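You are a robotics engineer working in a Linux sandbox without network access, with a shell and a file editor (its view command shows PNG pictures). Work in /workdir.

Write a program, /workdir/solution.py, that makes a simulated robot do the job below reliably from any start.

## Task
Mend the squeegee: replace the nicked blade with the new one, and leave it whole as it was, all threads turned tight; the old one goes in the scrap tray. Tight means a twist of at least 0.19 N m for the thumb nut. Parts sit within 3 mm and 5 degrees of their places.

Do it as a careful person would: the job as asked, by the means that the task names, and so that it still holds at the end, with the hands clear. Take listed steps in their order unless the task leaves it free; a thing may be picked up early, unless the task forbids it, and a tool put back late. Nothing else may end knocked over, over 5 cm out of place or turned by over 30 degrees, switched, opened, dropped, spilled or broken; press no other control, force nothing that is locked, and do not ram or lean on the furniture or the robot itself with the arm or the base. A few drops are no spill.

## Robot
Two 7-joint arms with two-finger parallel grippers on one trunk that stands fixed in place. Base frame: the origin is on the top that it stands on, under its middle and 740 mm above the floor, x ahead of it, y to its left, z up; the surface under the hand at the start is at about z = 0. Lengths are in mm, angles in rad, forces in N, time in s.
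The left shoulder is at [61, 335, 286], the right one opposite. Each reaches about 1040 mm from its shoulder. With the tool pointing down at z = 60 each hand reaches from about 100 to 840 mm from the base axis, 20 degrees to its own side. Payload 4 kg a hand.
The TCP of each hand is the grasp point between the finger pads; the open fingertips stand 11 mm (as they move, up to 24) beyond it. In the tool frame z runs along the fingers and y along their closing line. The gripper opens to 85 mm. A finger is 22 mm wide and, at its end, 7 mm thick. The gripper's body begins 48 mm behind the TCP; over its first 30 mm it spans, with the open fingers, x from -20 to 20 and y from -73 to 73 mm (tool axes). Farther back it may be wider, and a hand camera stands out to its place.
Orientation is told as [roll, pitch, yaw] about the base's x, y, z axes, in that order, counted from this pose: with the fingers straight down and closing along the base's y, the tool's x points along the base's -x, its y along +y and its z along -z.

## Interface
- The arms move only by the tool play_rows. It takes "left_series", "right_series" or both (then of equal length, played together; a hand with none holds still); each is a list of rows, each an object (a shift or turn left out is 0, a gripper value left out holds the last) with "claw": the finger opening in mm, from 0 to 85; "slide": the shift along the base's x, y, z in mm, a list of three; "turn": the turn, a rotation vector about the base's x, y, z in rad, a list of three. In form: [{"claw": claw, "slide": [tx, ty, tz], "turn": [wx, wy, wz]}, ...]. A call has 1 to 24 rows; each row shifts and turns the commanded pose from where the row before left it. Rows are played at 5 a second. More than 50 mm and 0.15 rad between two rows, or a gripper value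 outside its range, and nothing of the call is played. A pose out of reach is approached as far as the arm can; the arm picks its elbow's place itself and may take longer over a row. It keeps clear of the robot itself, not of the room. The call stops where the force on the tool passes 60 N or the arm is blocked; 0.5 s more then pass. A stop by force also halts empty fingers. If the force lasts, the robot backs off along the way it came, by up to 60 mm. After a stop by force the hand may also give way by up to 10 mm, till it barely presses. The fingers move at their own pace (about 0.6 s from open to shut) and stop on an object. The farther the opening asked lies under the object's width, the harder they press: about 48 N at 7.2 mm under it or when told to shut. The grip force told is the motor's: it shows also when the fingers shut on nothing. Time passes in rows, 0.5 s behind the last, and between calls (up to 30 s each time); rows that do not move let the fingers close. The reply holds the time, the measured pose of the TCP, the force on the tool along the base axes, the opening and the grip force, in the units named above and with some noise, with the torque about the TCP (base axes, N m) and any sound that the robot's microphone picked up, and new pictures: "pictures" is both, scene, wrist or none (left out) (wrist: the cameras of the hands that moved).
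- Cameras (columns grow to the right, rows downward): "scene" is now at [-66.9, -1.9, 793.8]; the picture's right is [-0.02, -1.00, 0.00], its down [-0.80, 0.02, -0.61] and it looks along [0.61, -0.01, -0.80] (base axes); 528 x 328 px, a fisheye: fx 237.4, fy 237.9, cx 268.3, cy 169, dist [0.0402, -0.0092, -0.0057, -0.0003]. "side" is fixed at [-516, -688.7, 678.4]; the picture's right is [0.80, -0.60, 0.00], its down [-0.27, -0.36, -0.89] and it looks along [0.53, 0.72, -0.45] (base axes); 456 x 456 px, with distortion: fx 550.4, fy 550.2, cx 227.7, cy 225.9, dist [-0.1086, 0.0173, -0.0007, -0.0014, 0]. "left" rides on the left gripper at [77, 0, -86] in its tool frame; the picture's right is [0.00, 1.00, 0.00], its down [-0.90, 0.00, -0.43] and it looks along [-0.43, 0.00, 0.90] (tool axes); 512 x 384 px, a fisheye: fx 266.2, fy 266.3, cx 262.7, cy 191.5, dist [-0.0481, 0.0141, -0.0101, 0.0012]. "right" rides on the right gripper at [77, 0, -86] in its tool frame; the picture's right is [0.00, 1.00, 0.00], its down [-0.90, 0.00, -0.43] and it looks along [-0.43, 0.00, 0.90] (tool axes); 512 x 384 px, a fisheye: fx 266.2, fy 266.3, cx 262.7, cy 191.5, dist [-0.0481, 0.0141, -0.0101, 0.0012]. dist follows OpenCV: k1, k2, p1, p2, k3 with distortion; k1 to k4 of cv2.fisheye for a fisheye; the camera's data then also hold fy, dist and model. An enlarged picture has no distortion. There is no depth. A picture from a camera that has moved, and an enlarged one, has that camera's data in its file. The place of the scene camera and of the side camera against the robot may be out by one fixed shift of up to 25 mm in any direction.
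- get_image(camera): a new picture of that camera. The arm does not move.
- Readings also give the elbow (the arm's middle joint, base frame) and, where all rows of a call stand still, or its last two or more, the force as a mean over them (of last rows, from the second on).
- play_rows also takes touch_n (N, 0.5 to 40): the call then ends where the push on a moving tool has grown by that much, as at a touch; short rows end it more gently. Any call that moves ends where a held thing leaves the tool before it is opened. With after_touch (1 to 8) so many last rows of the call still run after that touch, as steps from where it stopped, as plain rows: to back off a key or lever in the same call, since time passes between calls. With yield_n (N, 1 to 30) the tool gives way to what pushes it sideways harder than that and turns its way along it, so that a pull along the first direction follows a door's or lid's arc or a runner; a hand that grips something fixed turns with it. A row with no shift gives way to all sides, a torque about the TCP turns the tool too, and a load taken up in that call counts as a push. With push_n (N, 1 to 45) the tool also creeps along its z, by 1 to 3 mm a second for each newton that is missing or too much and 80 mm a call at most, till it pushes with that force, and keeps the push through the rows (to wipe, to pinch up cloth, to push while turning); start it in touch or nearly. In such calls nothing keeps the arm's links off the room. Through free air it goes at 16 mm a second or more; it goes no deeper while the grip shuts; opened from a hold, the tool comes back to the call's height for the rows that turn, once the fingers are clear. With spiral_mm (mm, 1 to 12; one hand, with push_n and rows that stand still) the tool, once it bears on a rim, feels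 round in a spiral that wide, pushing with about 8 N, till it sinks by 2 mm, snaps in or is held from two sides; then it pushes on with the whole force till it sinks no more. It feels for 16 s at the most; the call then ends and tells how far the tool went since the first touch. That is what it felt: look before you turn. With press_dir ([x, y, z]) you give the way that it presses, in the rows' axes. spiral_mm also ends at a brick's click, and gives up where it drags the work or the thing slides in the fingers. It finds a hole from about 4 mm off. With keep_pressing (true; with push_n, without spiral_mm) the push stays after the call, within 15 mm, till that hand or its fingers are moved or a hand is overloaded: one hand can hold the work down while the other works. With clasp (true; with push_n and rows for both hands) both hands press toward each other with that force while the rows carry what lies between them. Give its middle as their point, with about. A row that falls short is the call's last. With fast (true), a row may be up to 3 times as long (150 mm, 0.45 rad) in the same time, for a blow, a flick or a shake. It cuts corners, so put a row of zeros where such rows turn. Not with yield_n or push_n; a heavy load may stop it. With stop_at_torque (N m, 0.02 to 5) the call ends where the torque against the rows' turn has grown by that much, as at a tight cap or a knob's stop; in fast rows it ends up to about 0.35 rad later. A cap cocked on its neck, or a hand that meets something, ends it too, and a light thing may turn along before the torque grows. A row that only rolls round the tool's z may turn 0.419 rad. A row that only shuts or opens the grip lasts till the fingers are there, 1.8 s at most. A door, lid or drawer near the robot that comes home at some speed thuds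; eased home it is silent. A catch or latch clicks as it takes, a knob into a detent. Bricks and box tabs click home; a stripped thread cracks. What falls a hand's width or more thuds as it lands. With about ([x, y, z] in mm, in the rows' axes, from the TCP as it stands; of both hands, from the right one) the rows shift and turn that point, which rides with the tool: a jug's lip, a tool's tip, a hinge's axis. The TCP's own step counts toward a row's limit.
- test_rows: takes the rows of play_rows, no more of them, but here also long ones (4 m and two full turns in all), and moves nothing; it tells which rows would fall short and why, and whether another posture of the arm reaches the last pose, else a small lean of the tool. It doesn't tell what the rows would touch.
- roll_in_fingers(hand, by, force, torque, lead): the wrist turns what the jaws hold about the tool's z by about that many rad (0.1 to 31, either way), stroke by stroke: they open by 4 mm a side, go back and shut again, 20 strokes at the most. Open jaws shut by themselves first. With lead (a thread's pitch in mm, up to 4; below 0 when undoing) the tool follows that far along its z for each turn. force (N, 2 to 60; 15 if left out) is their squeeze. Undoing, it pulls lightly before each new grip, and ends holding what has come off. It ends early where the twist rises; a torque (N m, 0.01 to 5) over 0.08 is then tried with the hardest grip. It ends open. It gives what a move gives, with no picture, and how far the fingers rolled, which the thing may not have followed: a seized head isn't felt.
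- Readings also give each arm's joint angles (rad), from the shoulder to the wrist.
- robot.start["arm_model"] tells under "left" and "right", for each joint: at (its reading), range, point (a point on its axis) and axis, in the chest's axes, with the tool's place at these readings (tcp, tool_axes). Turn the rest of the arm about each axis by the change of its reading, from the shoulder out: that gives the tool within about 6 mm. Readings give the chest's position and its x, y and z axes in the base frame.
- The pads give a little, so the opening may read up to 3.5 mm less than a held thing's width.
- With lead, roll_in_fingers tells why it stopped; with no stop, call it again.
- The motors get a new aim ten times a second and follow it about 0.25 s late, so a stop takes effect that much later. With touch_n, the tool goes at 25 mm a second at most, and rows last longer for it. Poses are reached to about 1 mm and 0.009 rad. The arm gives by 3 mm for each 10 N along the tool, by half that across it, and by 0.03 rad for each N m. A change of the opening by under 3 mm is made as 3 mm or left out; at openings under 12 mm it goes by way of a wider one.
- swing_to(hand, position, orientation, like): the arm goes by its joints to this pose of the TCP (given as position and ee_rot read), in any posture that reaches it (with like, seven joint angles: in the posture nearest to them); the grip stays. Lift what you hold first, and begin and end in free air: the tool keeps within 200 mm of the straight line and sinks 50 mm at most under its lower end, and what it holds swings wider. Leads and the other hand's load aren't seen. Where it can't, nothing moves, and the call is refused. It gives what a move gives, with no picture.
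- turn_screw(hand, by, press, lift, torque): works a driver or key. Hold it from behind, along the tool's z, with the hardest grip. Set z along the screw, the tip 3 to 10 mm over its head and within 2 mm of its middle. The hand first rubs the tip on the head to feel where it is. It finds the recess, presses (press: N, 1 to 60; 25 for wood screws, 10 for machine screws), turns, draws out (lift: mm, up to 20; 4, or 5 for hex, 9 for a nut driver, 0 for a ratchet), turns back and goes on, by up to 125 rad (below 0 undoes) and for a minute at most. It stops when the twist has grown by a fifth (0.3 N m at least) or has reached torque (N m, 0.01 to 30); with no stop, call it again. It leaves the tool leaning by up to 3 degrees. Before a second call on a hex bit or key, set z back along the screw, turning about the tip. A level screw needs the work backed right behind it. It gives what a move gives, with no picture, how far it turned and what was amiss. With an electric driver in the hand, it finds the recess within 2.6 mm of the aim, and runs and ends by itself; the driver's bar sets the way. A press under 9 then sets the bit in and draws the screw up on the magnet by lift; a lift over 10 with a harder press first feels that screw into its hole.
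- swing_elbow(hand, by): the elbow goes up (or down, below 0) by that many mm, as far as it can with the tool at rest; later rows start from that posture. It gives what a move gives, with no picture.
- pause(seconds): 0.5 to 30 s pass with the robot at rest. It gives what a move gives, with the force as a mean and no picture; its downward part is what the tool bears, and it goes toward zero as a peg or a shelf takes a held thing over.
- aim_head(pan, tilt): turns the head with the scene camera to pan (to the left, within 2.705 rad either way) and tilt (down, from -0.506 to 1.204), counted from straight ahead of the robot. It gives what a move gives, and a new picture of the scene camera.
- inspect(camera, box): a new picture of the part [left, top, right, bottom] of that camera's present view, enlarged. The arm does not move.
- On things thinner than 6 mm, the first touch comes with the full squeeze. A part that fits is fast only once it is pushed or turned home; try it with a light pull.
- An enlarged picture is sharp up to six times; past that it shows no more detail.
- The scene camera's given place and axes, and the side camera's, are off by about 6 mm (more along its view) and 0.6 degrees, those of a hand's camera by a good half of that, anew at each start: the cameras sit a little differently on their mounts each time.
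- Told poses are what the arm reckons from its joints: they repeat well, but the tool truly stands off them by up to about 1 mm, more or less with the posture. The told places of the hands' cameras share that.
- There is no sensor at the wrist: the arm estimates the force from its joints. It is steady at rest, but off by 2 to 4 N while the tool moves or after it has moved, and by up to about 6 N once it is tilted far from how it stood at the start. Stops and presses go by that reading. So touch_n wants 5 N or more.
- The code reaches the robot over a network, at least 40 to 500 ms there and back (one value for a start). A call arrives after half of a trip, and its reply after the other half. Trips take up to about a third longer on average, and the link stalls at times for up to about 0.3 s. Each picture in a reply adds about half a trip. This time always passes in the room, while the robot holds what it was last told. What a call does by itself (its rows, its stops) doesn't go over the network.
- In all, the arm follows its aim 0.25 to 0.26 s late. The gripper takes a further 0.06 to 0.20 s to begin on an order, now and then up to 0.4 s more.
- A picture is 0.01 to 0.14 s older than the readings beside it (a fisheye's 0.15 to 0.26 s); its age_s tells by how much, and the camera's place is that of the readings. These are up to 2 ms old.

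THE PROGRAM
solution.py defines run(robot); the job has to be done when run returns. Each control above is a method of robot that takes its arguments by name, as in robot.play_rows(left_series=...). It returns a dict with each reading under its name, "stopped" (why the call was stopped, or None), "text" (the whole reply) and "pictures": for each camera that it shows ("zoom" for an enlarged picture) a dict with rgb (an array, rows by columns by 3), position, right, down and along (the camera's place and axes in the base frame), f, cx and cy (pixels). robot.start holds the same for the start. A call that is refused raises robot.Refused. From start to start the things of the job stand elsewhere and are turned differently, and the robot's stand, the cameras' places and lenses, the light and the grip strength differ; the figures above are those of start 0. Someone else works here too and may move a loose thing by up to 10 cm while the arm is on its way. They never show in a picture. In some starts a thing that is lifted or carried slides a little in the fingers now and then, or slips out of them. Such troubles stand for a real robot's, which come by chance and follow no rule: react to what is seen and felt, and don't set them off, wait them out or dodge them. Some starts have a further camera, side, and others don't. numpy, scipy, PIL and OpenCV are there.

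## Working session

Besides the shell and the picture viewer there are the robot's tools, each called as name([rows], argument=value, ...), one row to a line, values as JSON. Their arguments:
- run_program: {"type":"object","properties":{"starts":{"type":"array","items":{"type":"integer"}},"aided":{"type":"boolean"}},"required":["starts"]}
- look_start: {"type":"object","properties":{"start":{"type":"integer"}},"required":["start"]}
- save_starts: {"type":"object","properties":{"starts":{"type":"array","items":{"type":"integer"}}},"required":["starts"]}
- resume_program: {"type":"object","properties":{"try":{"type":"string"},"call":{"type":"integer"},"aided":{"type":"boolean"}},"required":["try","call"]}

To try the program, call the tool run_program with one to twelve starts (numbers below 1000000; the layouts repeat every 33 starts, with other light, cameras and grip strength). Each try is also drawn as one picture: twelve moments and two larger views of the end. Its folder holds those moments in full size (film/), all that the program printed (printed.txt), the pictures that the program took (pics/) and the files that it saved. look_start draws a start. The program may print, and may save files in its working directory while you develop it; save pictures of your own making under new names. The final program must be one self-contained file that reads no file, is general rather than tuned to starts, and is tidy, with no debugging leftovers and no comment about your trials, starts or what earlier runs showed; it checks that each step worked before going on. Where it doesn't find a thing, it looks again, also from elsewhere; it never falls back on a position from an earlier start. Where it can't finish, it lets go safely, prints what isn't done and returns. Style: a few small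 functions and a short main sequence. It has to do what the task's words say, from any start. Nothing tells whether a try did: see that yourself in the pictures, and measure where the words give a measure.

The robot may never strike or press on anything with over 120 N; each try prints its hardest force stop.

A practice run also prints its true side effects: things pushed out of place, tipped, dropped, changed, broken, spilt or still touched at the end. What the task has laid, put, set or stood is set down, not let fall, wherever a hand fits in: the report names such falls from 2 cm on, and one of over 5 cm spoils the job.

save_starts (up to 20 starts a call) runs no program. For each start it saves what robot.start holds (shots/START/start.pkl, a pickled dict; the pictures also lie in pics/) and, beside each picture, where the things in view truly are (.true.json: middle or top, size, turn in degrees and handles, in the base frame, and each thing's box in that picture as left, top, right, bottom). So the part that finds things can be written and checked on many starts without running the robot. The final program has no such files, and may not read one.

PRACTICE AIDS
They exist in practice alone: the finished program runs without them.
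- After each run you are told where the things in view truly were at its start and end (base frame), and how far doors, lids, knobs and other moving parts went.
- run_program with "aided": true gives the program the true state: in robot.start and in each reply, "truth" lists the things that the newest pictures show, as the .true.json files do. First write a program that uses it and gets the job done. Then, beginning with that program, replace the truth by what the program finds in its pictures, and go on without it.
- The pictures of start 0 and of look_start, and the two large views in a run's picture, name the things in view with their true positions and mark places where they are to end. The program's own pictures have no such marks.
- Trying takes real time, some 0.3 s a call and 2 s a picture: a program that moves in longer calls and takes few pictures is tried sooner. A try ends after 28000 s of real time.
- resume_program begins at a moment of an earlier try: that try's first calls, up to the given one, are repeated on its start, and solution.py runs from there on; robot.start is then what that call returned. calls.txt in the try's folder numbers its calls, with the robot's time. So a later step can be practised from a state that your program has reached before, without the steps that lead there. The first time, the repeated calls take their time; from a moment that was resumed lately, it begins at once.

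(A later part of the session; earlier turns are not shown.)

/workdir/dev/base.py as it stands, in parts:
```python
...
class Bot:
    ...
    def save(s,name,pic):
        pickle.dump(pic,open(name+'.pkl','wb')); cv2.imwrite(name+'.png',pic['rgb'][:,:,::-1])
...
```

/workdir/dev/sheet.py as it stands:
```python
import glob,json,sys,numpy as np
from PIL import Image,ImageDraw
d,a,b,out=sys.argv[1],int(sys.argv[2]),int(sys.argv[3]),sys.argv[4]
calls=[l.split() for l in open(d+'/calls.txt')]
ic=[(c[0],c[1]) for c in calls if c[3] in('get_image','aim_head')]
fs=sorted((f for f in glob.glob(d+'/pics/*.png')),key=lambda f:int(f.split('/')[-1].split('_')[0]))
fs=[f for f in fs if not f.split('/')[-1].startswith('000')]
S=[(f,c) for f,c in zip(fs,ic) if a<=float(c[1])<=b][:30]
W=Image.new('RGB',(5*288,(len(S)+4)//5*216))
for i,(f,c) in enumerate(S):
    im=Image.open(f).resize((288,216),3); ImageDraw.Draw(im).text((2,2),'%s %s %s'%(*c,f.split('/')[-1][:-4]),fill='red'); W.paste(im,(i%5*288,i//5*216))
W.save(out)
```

run_program(starts=[330,333,338,339,344,346,349,352,354,357,361,362])

```text
start 330: the program ran to its end; ended at 1697 s after 781 calls; force stops 0; side effects: none; picture: runs/068_start330/film.png
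truly, at the start (base frame, mm): squeegee handle middle [223.0, 203.0, 18.0], turned -64.0 degrees; new blade middle [242.0, 537.0, 17.0], turned -124.0 degrees; clamp bar middle [194.0, 189.0, 25.0], turned -64.0 degrees; thumb nut middle [167.0, 245.0, 36.0], turned -64.0 degrees; thumb nut middle [221.0, 133.0, 36.0], turned -64.0 degrees; nicked blade middle [182.0, 183.0, 16.0], turned -64.0 degrees; scrap top [171.0, -88.0, 4.0], turned -77.0 degrees; leaflet middle [495.0, 228.0, 133.0], turned -83.0 degrees; blade rest middle [242.0, 537.0, 6.0], turned -124.0 degrees; scrap tray middle [171.0, -88.0, 15.0], turned -77.0 degrees
truly, at the end (base frame, mm): squeegee handle middle [224.0, 206.0, 18.0], turned -65.0 degrees; new blade middle [183.0, 186.0, 16.0], turned -65.0 degrees; clamp bar middle [194.0, 192.0, 25.0], turned -66.0 degrees; thumb nut middle [168.0, 248.0, 36.0], turned 128.0 degrees; thumb nut middle [221.0, 136.0, 36.0], turned 143.0 degrees; nicked blade middle [170.0, -88.0, 9.0], turned -76.0 degrees; scrap top [171.0, -88.0, 4.0], turned -77.0 degrees; sky piece middle [329.0, -804.0, 12.0], turned -99.0 degrees; cloud piece middle [344.0, -683.0, 12.0], turned -78.0 degrees; headland piece middle [232.0, -675.0, 12.0], turned -73.0 degrees; hull piece middle [219.0, -812.0, 12.0], turned -104.0 degrees; blade rest middle [242.0, 537.0, 6.0], turned -124.0 degrees; relief ink tin middle [640.0, -632.0, 28.0], turned -67.0 degrees
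Setback: the new blade is not in the fingers.
The first nut resists with 0.24 N m.
The second nut resists with 0.27 N m.

start 333: the program ran to its end; ended at 1468 s after 633 calls; force stops 0; side effects: none; picture: runs/068_start333/film.png
truly, at the start (base frame, mm): squeegee handle middle [232.0, 20.0, 18.0], turned -110.0 degrees; new blade middle [270.0, 279.0, 17.0], turned -123.0 degrees; clamp bar middle [201.0, 31.0, 25.0], turned -110.0 degrees; thumb nut middle [222.0, 89.0, 36.0], turned -110.0 degrees; thumb nut middle [180.0, -27.0, 36.0], turned -110.0 degrees; nicked blade middle [188.0, 36.0, 16.0], turned -110.0 degrees; scrap top [222.0, -299.0, 4.0], turned -102.0 degrees; leaflet middle [581.0, -21.0, 133.0], turned -96.0 degrees; blade rest middle [270.0, 279.0, 6.0], turned -123.0 degrees; scrap tray middle [222.0, -299.0, 15.0], turned -102.0 degrees
truly, at the end (base frame, mm): squeegee handle middle [232.0, 23.0, 18.0], turned -110.0 degrees; new blade middle [189.0, 39.0, 16.0], turned -110.0 degrees; clamp bar middle [201.0, 35.0, 25.0], turned -110.0 degrees; thumb nut middle [222.0, 93.0, 36.0], turned 107.0 degrees; thumb nut middle [180.0, -23.0, 36.0], turned 95.0 degrees; nicked blade middle [223.0, -299.0, 9.0], turned -102.0 degrees; scrap top [222.0, -299.0, 4.0], turned -102.0 degrees; cloud piece middle [344.0, -883.0, 12.0], turned -78.0 degrees; headland piece middle [232.0, -875.0, 12.0], turned -73.0 degrees; relief ink tin middle [620.0, -712.0, 35.0], turned -84.0 degrees; sky piece middle [330.0, -1004.0, 12.0], turned -99.0 degrees; relief ink tin middle [640.0, -832.0, 28.0], turned -67.0 degrees; hull piece middle [220.0, -1012.0, 12.0], turned -104.0 degrees
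The first nut resists with 0.34 N m.
The second nut resists with 0.26 N m.

start 338: the program ran to its end; ended at 1986 s after 848 calls; force stops 0; side effects: none; picture: runs/068_start338/film.png
truly, at the start (base frame, mm): squeegee handle middle [175.0, -4.0, 18.0], turned -100.0 degrees; new blade middle [288.0, 256.0, 17.0], turned -52.0 degrees; clamp bar middle [142.0, 2.0, 25.0], turned -100.0 degrees; thumb nut middle [153.0, 63.0, 36.0], turned -100.0 degrees; thumb nut middle [132.0, -59.0, 36.0], turned -100.0 degrees; nicked blade middle [130.0, 4.0, 16.0], turned -100.0 degrees; scrap top [298.0, -328.0, 4.0], turned -72.0 degrees; leaflet middle [533.0, -72.0, 133.0], turned -91.0 degrees; screen ink pot middle [620.0, -488.0, 65.0], turned -102.0 degrees; blade rest middle [288.0, 256.0, 6.0], turned -52.0 degrees; scrap tray middle [298.0, -328.0, 15.0], turned -72.0 degrees
truly, at the end (base frame, mm): squeegee handle middle [176.0, -2.0, 18.0], turned -100.0 degrees; new blade middle [131.0, 5.0, 16.0], turned -100.0 degrees; clamp bar middle [143.0, 3.0, 25.0], turned -100.0 degrees; thumb nut middle [154.0, 64.0, 36.0], turned 130.0 degrees; thumb nut middle [133.0, -58.0, 36.0], turned 122.0 degrees; nicked blade middle [299.0, -329.0, 9.0], turned -72.0 degrees; scrap top [298.0, -328.0, 4.0], turned -72.0 degrees; cloud piece middle [344.0, -883.0, 12.0], turned -78.0 degrees; headland piece middle [232.0, -875.0, 12.0], turned -73.0 degrees; relief ink tin middle [620.0, -712.0, 35.0], turned -84.0 degrees; sky piece middle [329.0, -1004.0, 12.0], turned -99.0 degrees; relief ink tin middle [640.0, -832.0, 28.0], turned -67.0 degrees; hull piece middle [219.0, -1012.0, 12.0], turned -104.0 degrees
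Setback: the first nut has slid in the fingers.
Setback: the first nut has slid in the fingers.
The first nut resists with 0.24 N m.
The second nut resists with 0.27 N m.

start 339: the program ran to its end; ended at 1624 s after 656 calls; force stops 0; side effects: none; picture: runs/068_start339/film.png
truly, at the start (base frame, mm): squeegee handle middle [412.0, 136.0, 18.0], turned -97.0 degrees; new blade middle [180.0, 216.0, 17.0], turned -79.0 degrees; clamp bar middle [379.0, 140.0, 25.0], turned -97.0 degrees; thumb nut middle [387.0, 202.0, 36.0], turned -97.0 degrees; thumb nut middle [372.0, 78.0, 36.0], turned -97.0 degrees; nicked blade middle [366.0, 142.0, 16.0], turned -97.0 degrees; scrap top [201.0, -132.0, 4.0], turned 156.0 degrees; leaflet middle [605.0, 43.0, 133.0], turned -89.0 degrees; scrap tray middle [201.0, -132.0, 15.0], turned 156.0 degrees
truly, at the end (base frame, mm): squeegee handle middle [417.0, 140.0, 18.0], turned -98.0 degrees; new blade middle [372.0, 147.0, 16.0], turned -98.0 degrees; clamp bar middle [385.0, 145.0, 25.0], turned -98.0 degrees; thumb nut middle [393.0, 206.0, 36.0], turned 94.0 degrees; thumb nut middle [377.0, 83.0, 36.0], turned 109.0 degrees; nicked blade middle [201.0, -131.0, 9.0], turned -24.0 degrees; scrap top [201.0, -132.0, 4.0], turned 156.0 degrees; cloud piece middle [344.0, -883.0, 12.0], turned -78.0 degrees; headland piece middle [232.0, -875.0, 12.0], turned -73.0 degrees; relief ink tin middle [620.0, -712.0, 35.0], turned -84.0 degrees; sky piece middle [329.0, -1004.0, 12.0], turned -99.0 degrees; hull piece middle [219.0, -1012.0, 12.0], turned -104.0 degrees; relief ink tin middle [640.0, -832.0, 28.0], turned -67.0 degrees
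The first nut resists with 0.36 N m.
Setback: the second nut is not in the fingers.
The second nut resists with 0.30 N m.

start 344: the program ran to its end; ended at 2157 s after 998 calls; force stops 0; side effects: none; picture: runs/068_start344/film.png
truly, at the start (base frame, mm): squeegee handle middle [239.0, 215.0, 18.0], turned -99.0 degrees; new blade middle [198.0, 501.0, 17.0], turned -117.0 degrees; clamp bar middle [206.0, 220.0, 25.0], turned -99.0 degrees; thumb nut middle [216.0, 281.0, 36.0], turned -99.0 degrees; thumb nut middle [197.0, 158.0, 36.0], turned -99.0 degrees; nicked blade middle [194.0, 222.0, 16.0], turned -99.0 degrees; scrap top [185.0, -90.0, 4.0], turned -81.0 degrees; leaflet middle [477.0, 146.0, 133.0], turned -76.0 degrees; scrap tray middle [185.0, -90.0, 15.0], turned -81.0 degrees; blade rest middle [198.0, 501.0, 6.0], turned -117.0 degrees
truly, at the end (base frame, mm): squeegee handle middle [241.0, 218.0, 18.0], turned -100.0 degrees; new blade middle [196.0, 226.0, 16.0], turned -100.0 degrees; clamp bar middle [209.0, 224.0, 25.0], turned -100.0 degrees; thumb nut middle [219.0, 285.0, 36.0], turned 115.0 degrees; thumb nut middle [198.0, 163.0, 36.0], turned 116.0 degrees; nicked blade middle [185.0, -90.0, 9.0], turned -81.0 degrees; scrap top [185.0, -90.0, 4.0], turned -81.0 degrees; sky piece middle [329.0, -804.0, 12.0], turned -99.0 degrees; cloud piece middle [344.0, -683.0, 12.0], turned -78.0 degrees; headland piece middle [232.0, -675.0, 12.0], turned -73.0 degrees; hull piece middle [219.0, -812.0, 12.0], turned -104.0 degrees; blade rest middle [198.0, 501.0, 6.0], turned -117.0 degrees; relief ink tin middle [640.0, -632.0, 28.0], turned -67.0 degrees
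Setback: the first nut has slid in the fingers.
Setback: the first nut has slid in the fingers.
The first nut resists with 0.26 N m.
The second nut resists with 0.33 N m.

start 346: the program ran to its end; ended at 1775 s after 696 calls; force stops 0; side effects: none; picture: runs/068_start346/film.png
truly, at the start (base frame, mm): squeegee handle middle [301.0, 48.0, 18.0], turned -17.0 degrees; new blade middle [307.0, 305.0, 17.0], turned -100.0 degrees; clamp bar middle [292.0, 16.0, 25.0], turned -17.0 degrees; thumb nut middle [232.0, 35.0, 36.0], turned -17.0 degrees; thumb nut middle [351.0, -2.0, 36.0], turned -17.0 degrees; nicked blade middle [288.0, 4.0, 16.0], turned -17.0 degrees; scrap top [301.0, -349.0, 4.0], turned -112.0 degrees; leaflet middle [544.0, -46.0, 133.0], turned -93.0 degrees; scrap tray middle [301.0, -349.0, 15.0], turned -112.0 degrees; blade rest middle [307.0, 305.0, 6.0], turned -100.0 degrees; screen ink pot middle [620.0, -488.0, 65.0], turned -102.0 degrees
truly, at the end (base frame, mm): squeegee handle middle [303.0, 49.0, 18.0], turned -15.0 degrees; new blade middle [291.0, 4.0, 16.0], turned -15.0 degrees; clamp bar middle [294.0, 16.0, 25.0], turned -15.0 degrees; thumb nut middle [235.0, 34.0, 36.0], turned -157.0 degrees; thumb nut middle [354.0, 1.0, 36.0], turned -175.0 degrees; nicked blade middle [301.0, -350.0, 9.0], turned 68.0 degrees; scrap top [301.0, -349.0, 4.0], turned -112.0 degrees; cloud piece middle [344.0, -883.0, 12.0], turned -78.0 degrees; headland piece middle [232.0, -875.0, 12.0], turned -73.0 degrees; relief ink tin middle [620.0, -712.0, 35.0], turned -84.0 degrees; sky piece middle [329.0, -1004.0, 12.0], turned -99.0 degrees; relief ink tin middle [640.0, -832.0, 28.0], turned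 -67.0 degrees; hull piece middle [219.0, -1012.0, 12.0], turned -104.0 degrees
Setback: the new blade is not in the fingers.
The first nut resists with 0.27 N m.
The second nut resists with 0.42 N m.

start 349: the program ran to its end; ended at 1477 s after 622 calls; force stops 0; side effects: none; picture: runs/068_start349/film.png
truly, at the start (base frame, mm): squeegee handle middle [340.0, -62.0, 18.0], turned -64.0 degrees; new blade middle [141.0, 154.0, 17.0], turned -90.0 degrees; clamp bar middle [310.0, -76.0, 25.0], turned -64.0 degrees; thumb nut middle [284.0, -20.0, 36.0], turned -64.0 degrees; thumb nut middle [337.0, -132.0, 36.0], turned -64.0 degrees; nicked blade middle [298.0, -82.0, 16.0], turned -64.0 degrees; scrap top [291.0, -426.0, 4.0], turned -89.0 degrees; leaflet middle [598.0, -91.0, 133.0], turned -89.0 degrees; screen ink pot middle [620.0, -588.0, 65.0], turned -102.0 degrees; scrap tray middle [291.0, -426.0, 15.0], turned -89.0 degrees
truly, at the end (base frame, mm): squeegee handle middle [343.0, -58.0, 18.0], turned -65.0 degrees; new blade middle [301.0, -78.0, 16.0], turned -65.0 degrees; clamp bar middle [313.0, -72.0, 25.0], turned -65.0 degrees; thumb nut middle [286.0, -16.0, 36.0], turned 153.0 degrees; thumb nut middle [340.0, -128.0, 36.0], turned 133.0 degrees; nicked blade middle [290.0, -425.0, 9.0], turned -89.0 degrees; scrap top [291.0, -426.0, 4.0], turned -89.0 degrees; cloud piece middle [344.0, -983.0, 12.0], turned -78.0 degrees; relief ink tin middle [620.0, -812.0, 35.0], turned -84.0 degrees; screen ink pot middle [620.0, -588.0, 65.0], turned -102.0 degrees; headland piece middle [233.0, -975.0, 12.0], turned -73.0 degrees
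The first nut resists with 0.32 N m.
The second nut resists with 0.24 N m.

start 352: the program ran to its end; ended at 1530 s after 553 calls; force stops 0; side effects: none; picture: runs/068_start352/film.png
truly, at the start (base frame, mm): squeegee handle middle [277.0, -27.0, 18.0], turned -125.0 degrees; new blade middle [250.0, 292.0, 17.0], turned -90.0 degrees; clamp bar middle [250.0, -8.0, 25.0], turned -125.0 degrees; thumb nut middle [285.0, 43.0, 36.0], turned -125.0 degrees; thumb nut middle [214.0, -59.0, 36.0], turned -125.0 degrees; nicked blade middle [239.0, 0.0, 16.0], turned -125.0 degrees; scrap top [246.0, -350.0, 4.0], turned -71.0 degrees; leaflet middle [539.0, -58.0, 133.0], turned -88.0 degrees; blade rest middle [250.0, 292.0, 6.0], turned -90.0 degrees; screen ink pot middle [620.0, -488.0, 65.0], turned -102.0 degrees; scrap tray middle [246.0, -350.0, 15.0], turned -71.0 degrees
truly, at the end (base frame, mm): squeegee handle middle [280.0, -25.0, 18.0], turned -125.0 degrees; new blade middle [243.0, 2.0, 16.0], turned -125.0 degrees; clamp bar middle [254.0, -6.0, 25.0], turned -125.0 degrees; thumb nut middle [289.0, 45.0, 36.0], turned 92.0 degrees; thumb nut middle [217.0, -56.0, 36.0], turned 9.0 degrees; nicked blade middle [246.0, -350.0, 9.0], turned -71.0 degrees; scrap top [246.0, -350.0, 4.0], turned -71.0 degrees; cloud piece middle [344.0, -883.0, 12.0], turned -78.0 degrees; headland piece middle [232.0, -875.0, 12.0], turned -73.0 degrees; relief ink tin middle [620.0, -712.0, 35.0], turned -84.0 degrees; sky piece middle [330.0, -1004.0, 12.0], turned -99.0 degrees; hull piece middle [220.0, -1012.0, 12.0], turned -104.0 degrees; relief ink tin middle [640.0, -832.0, 28.0], turned -67.0 degrees
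The first nut resists with 0.30 N m.
The second nut resists with 0.29 N m.

start 354: the program ran to its end; ended at 1626 s after 627 calls; force stops 0; side effects: none; picture: runs/068_start354/film.png
truly, at the start (base frame, mm): squeegee handle middle [350.0, -186.0, 18.0], turned -52.0 degrees; new blade middle [120.0, -32.0, 17.0], turned -106.0 degrees; clamp bar middle [324.0, -206.0, 25.0], turned -52.0 degrees; thumb nut middle [286.0, -157.0, 36.0], turned -52.0 degrees; thumb nut middle [362.0, -255.0, 36.0], turned -52.0 degrees; nicked blade middle [314.0, -214.0, 16.0], turned -52.0 degrees; scrap top [295.0, -543.0, 4.0], turned -94.0 degrees; leaflet middle [593.0, -170.0, 133.0], turned -88.0 degrees; screen ink pot middle [620.0, -688.0, 65.0], turned -102.0 degrees; scrap tray middle [295.0, -543.0, 15.0], turned -94.0 degrees; blade rest middle [120.0, -32.0, 6.0], turned -106.0 degrees
truly, at the end (base frame, mm): squeegee handle middle [353.0, -189.0, 18.0], turned -51.0 degrees; new blade middle [317.0, -217.0, 16.0], turned -51.0 degrees; clamp bar middle [327.0, -210.0, 25.0], turned -52.0 degrees; thumb nut middle [288.0, -161.0, 36.0], turned 163.0 degrees; thumb nut middle [366.0, -258.0, 36.0], turned -171.0 degrees; nicked blade middle [294.0, -542.0, 9.0], turned -94.0 degrees; scrap top [295.0, -543.0, 4.0], turned -94.0 degrees; scrap tray middle [295.0, -543.0, 15.0], turned -94.0 degrees; screen ink pot middle [620.0, -688.0, 65.0], turned -102.0 degrees; relief ink tin middle [620.0, -912.0, 35.0], turned -84.0 degrees
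Setback: the first nut is not where it should be.
The first nut resists with 0.30 N m.
The second nut resists with 0.30 N m.

start 357: the program ran to its end; ended at 1465 s after 584 calls; force stops 0; side effects: none; picture: runs/068_start357/film.png
truly, at the start (base frame, mm): squeegee handle middle [307.0, 44.0, 18.0], turned -34.0 degrees; new blade middle [274.0, 301.0, 17.0], turned -109.0 degrees; clamp bar middle [289.0, 16.0, 25.0], turned -34.0 degrees; thumb nut middle [238.0, 51.0, 36.0], turned -34.0 degrees; thumb nut middle [340.0, -18.0, 36.0], turned -34.0 degrees; nicked blade middle [281.0, 6.0, 16.0], turned -34.0 degrees; scrap top [305.0, -276.0, 4.0], turned -81.0 degrees; leaflet middle [570.0, -95.0, 133.0], turned -91.0 degrees; blade rest middle [274.0, 301.0, 6.0], turned -109.0 degrees; scrap tray middle [305.0, -276.0, 15.0], turned -81.0 degrees
truly, at the end (base frame, mm): squeegee handle middle [309.0, 44.0, 18.0], turned -35.0 degrees; new blade middle [282.0, 6.0, 16.0], turned -35.0 degrees; clamp bar middle [289.0, 16.0, 25.0], turned -35.0 degrees; thumb nut middle [239.0, 52.0, 36.0], turned 161.0 degrees; thumb nut middle [340.0, -19.0, 36.0], turned -180.0 degrees; nicked blade middle [304.0, -277.0, 9.0], turned -81.0 degrees; scrap top [305.0, -276.0, 4.0], turned -81.0 degrees; cloud piece middle [344.0, -883.0, 12.0], turned -78.0 degrees; headland piece middle [232.0, -875.0, 12.0], turned -73.0 degrees; relief ink tin middle [620.0, -712.0, 35.0], turned -84.0 degrees; sky piece middle [330.0, -1004.0, 12.0], turned -99.0 degrees; relief ink tin middle [640.0, -832.0, 28.0], turned -67.0 degrees; hull piece middle [220.0, -1012.0, 12.0], turned -104.0 degrees
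The first nut resists with 0.28 N m.
The second nut resists with 0.27 N m.

start 361: the program ran to its end; ended at 1572 s after 677 calls; force stops 0; side effects: none; picture: runs/068_start361/film.png
truly, at the start (base frame, mm): squeegee handle middle [156.0, 56.0, 18.0], turned -103.0 degrees; new blade middle [281.0, 394.0, 17.0], turned -66.0 degrees; clamp bar middle [124.0, 64.0, 25.0], turned -103.0 degrees; thumb nut middle [138.0, 124.0, 36.0], turned -103.0 degrees; thumb nut middle [110.0, 3.0, 36.0], turned -103.0 degrees; nicked blade middle [111.0, 67.0, 16.0], turned -103.0 degrees; scrap top [273.0, -231.0, 4.0], turned -102.0 degrees; leaflet middle [521.0, -16.0, 133.0], turned -93.0 degrees; blade rest middle [281.0, 394.0, 6.0], turned -66.0 degrees; scrap tray middle [273.0, -231.0, 15.0], turned -102.0 degrees
truly, at the end (base frame, mm): squeegee handle middle [150.0, 62.0, 18.0], turned -108.0 degrees; new blade middle [107.0, 75.0, 16.0], turned -108.0 degrees; clamp bar middle [119.0, 72.0, 25.0], turned -108.0 degrees; thumb nut middle [137.0, 131.0, 36.0], turned 83.0 degrees; thumb nut middle [100.0, 12.0, 36.0], turned 113.0 degrees; nicked blade middle [274.0, -230.0, 9.0], turned -102.0 degrees; scrap top [273.0, -231.0, 4.0], turned -102.0 degrees; cloud piece middle [294.0, -833.0, 12.0], turned -78.0 degrees; headland piece middle [182.0, -825.0, 12.0], turned -73.0 degrees; relief ink tin middle [570.0, -662.0, 35.0], turned -84.0 degrees; sky piece middle [280.0, -954.0, 12.0], turned -99.0 degrees; relief ink tin middle [590.0, -782.0, 28.0], turned -67.0 degrees; hull piece middle [170.0, -962.0, 12.0], turned -104.0 degrees
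Setback: there is no room to turn the first nut.
The first nut resists with 0.26 N m.
The second nut resists with 0.36 N m.

start 362: the program ran to its end; ended at 1770 s after 701 calls; force stops 0; side effects: none; picture: runs/068_start362/film.png
truly, at the start (base frame, mm): squeegee handle middle [315.0, -36.0, 18.0], turned -73.0 degrees; new blade middle [219.0, 280.0, 17.0], turned -102.0 degrees; clamp bar middle [283.0, -46.0, 25.0], turned -73.0 degrees; thumb nut middle [266.0, 14.0, 36.0], turned -73.0 degrees; thumb nut middle [301.0, -105.0, 36.0], turned -73.0 degrees; nicked blade middle [271.0, -49.0, 16.0], turned -73.0 degrees; scrap top [230.0, -319.0, 4.0], turned -85.0 degrees; leaflet middle [530.0, -13.0, 133.0], turned -92.0 degrees; screen ink pot middle [570.0, -538.0, 65.0], turned -102.0 degrees; scrap tray middle [230.0, -319.0, 15.0], turned -85.0 degrees; blade rest middle [219.0, 280.0, 6.0], turned -102.0 degrees
truly, at the end (base frame, mm): squeegee handle middle [317.0, -32.0, 18.0], turned -74.0 degrees; new blade middle [273.0, -44.0, 16.0], turned -74.0 degrees; clamp bar middle [285.0, -41.0, 25.0], turned -74.0 degrees; thumb nut middle [268.0, 18.0, 36.0], turned 128.0 degrees; thumb nut middle [302.0, -101.0, 36.0], turned 133.0 degrees; nicked blade middle [232.0, -320.0, 9.0], turned -85.0 degrees; scrap top [230.0, -319.0, 4.0], turned -85.0 degrees; cloud piece middle [294.0, -933.0, 12.0], turned -78.0 degrees; relief ink tin middle [570.0, -762.0, 35.0], turned -84.0 degrees; screen ink pot middle [570.0, -538.0, 65.0], turned -102.0 degrees; headland piece middle [183.0, -925.0, 12.0], turned -73.0 degrees; relief ink tin middle [590.0, -882.0, 28.0], turned -67.0 degrees
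Setback: the clamp bar is not in the fingers.
The first nut resists with 0.33 N m.
The second nut resists with 0.35 N m.
```

```bash
cd /workdir/runs; python3 - <<'EOF'
import glob
from PIL import Image,ImageDraw
ds=sorted(glob.glob('068_*')); W=Image.new('RGB',(4*400,3*260))
for i,d in enumerate(ds):
    fs=sorted(glob.glob(d+'/pics/*.png'),key=lambda f:int(f.split('/')[-1].split('_')[0]))
    im=Image.open(fs[-1]).crop((60,0,460,260)); ImageDraw.Draw(im).text((3,3),d,fill='red'); W.paste(im,(i%4*400,i//4*260))
W.save('/tmp/a.png')
EOF
cmp ../solution.py 068_start352/solution.py && echo same
```

```text
same
```

View /tmp/a.png

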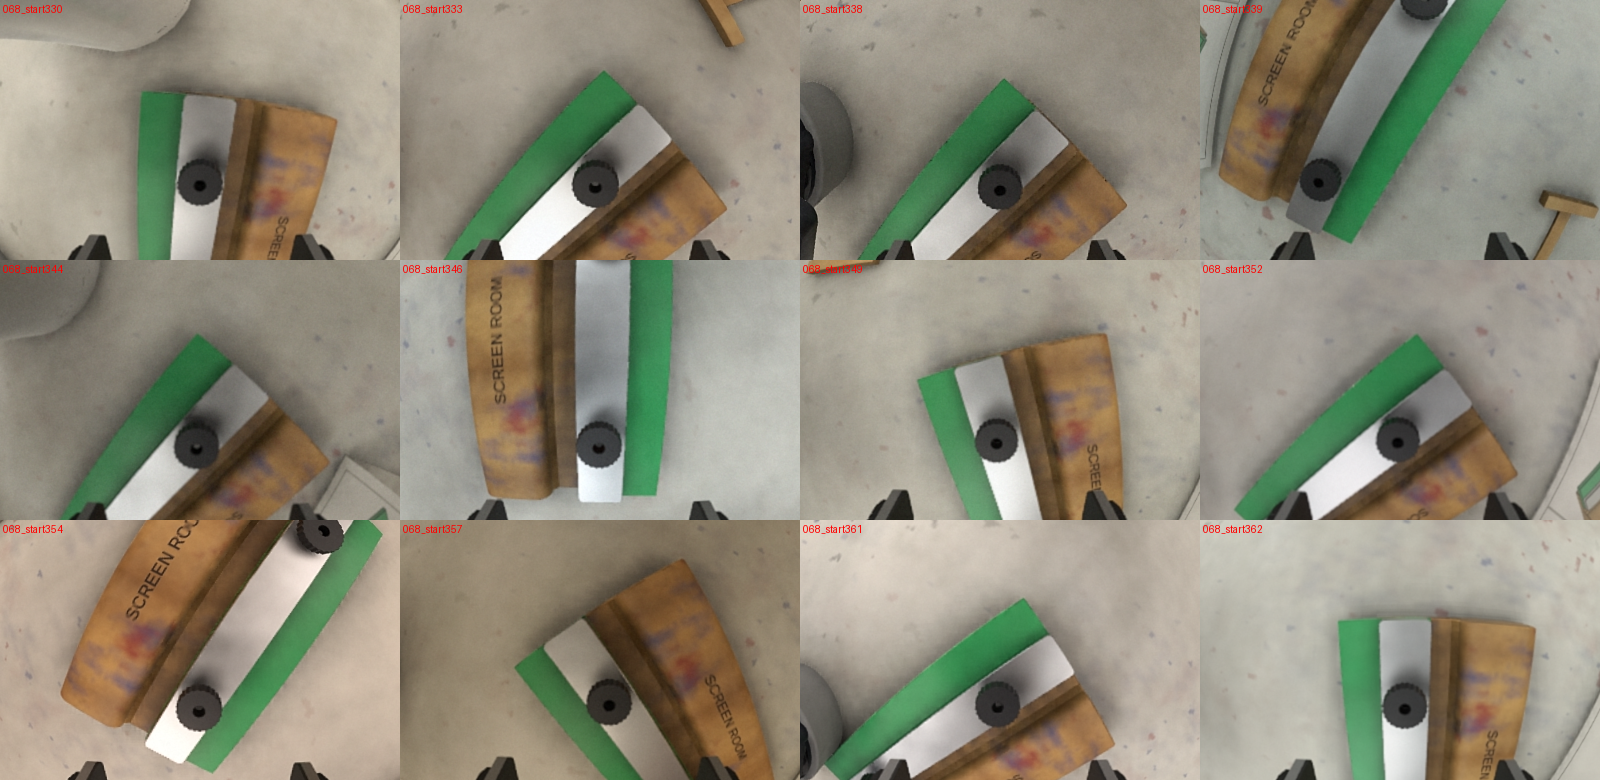

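View /workdir/runs/068_start352/film.png

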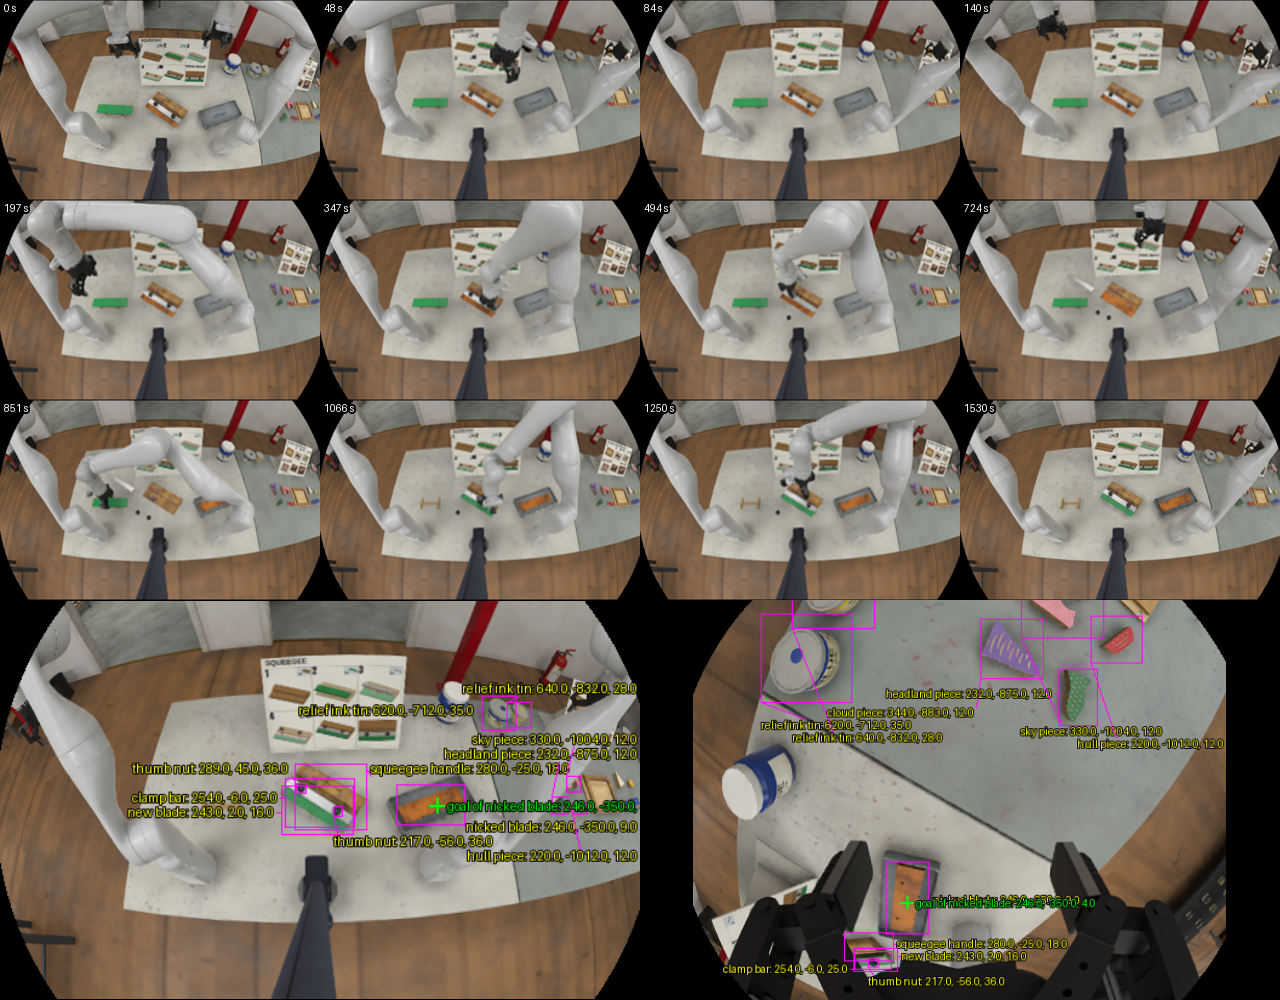

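```bash
cd /workdir/runs; python3 ../dev/sheet.py 068_start352 1150 1262 /tmp/a.png
```

```text
(no output)
```

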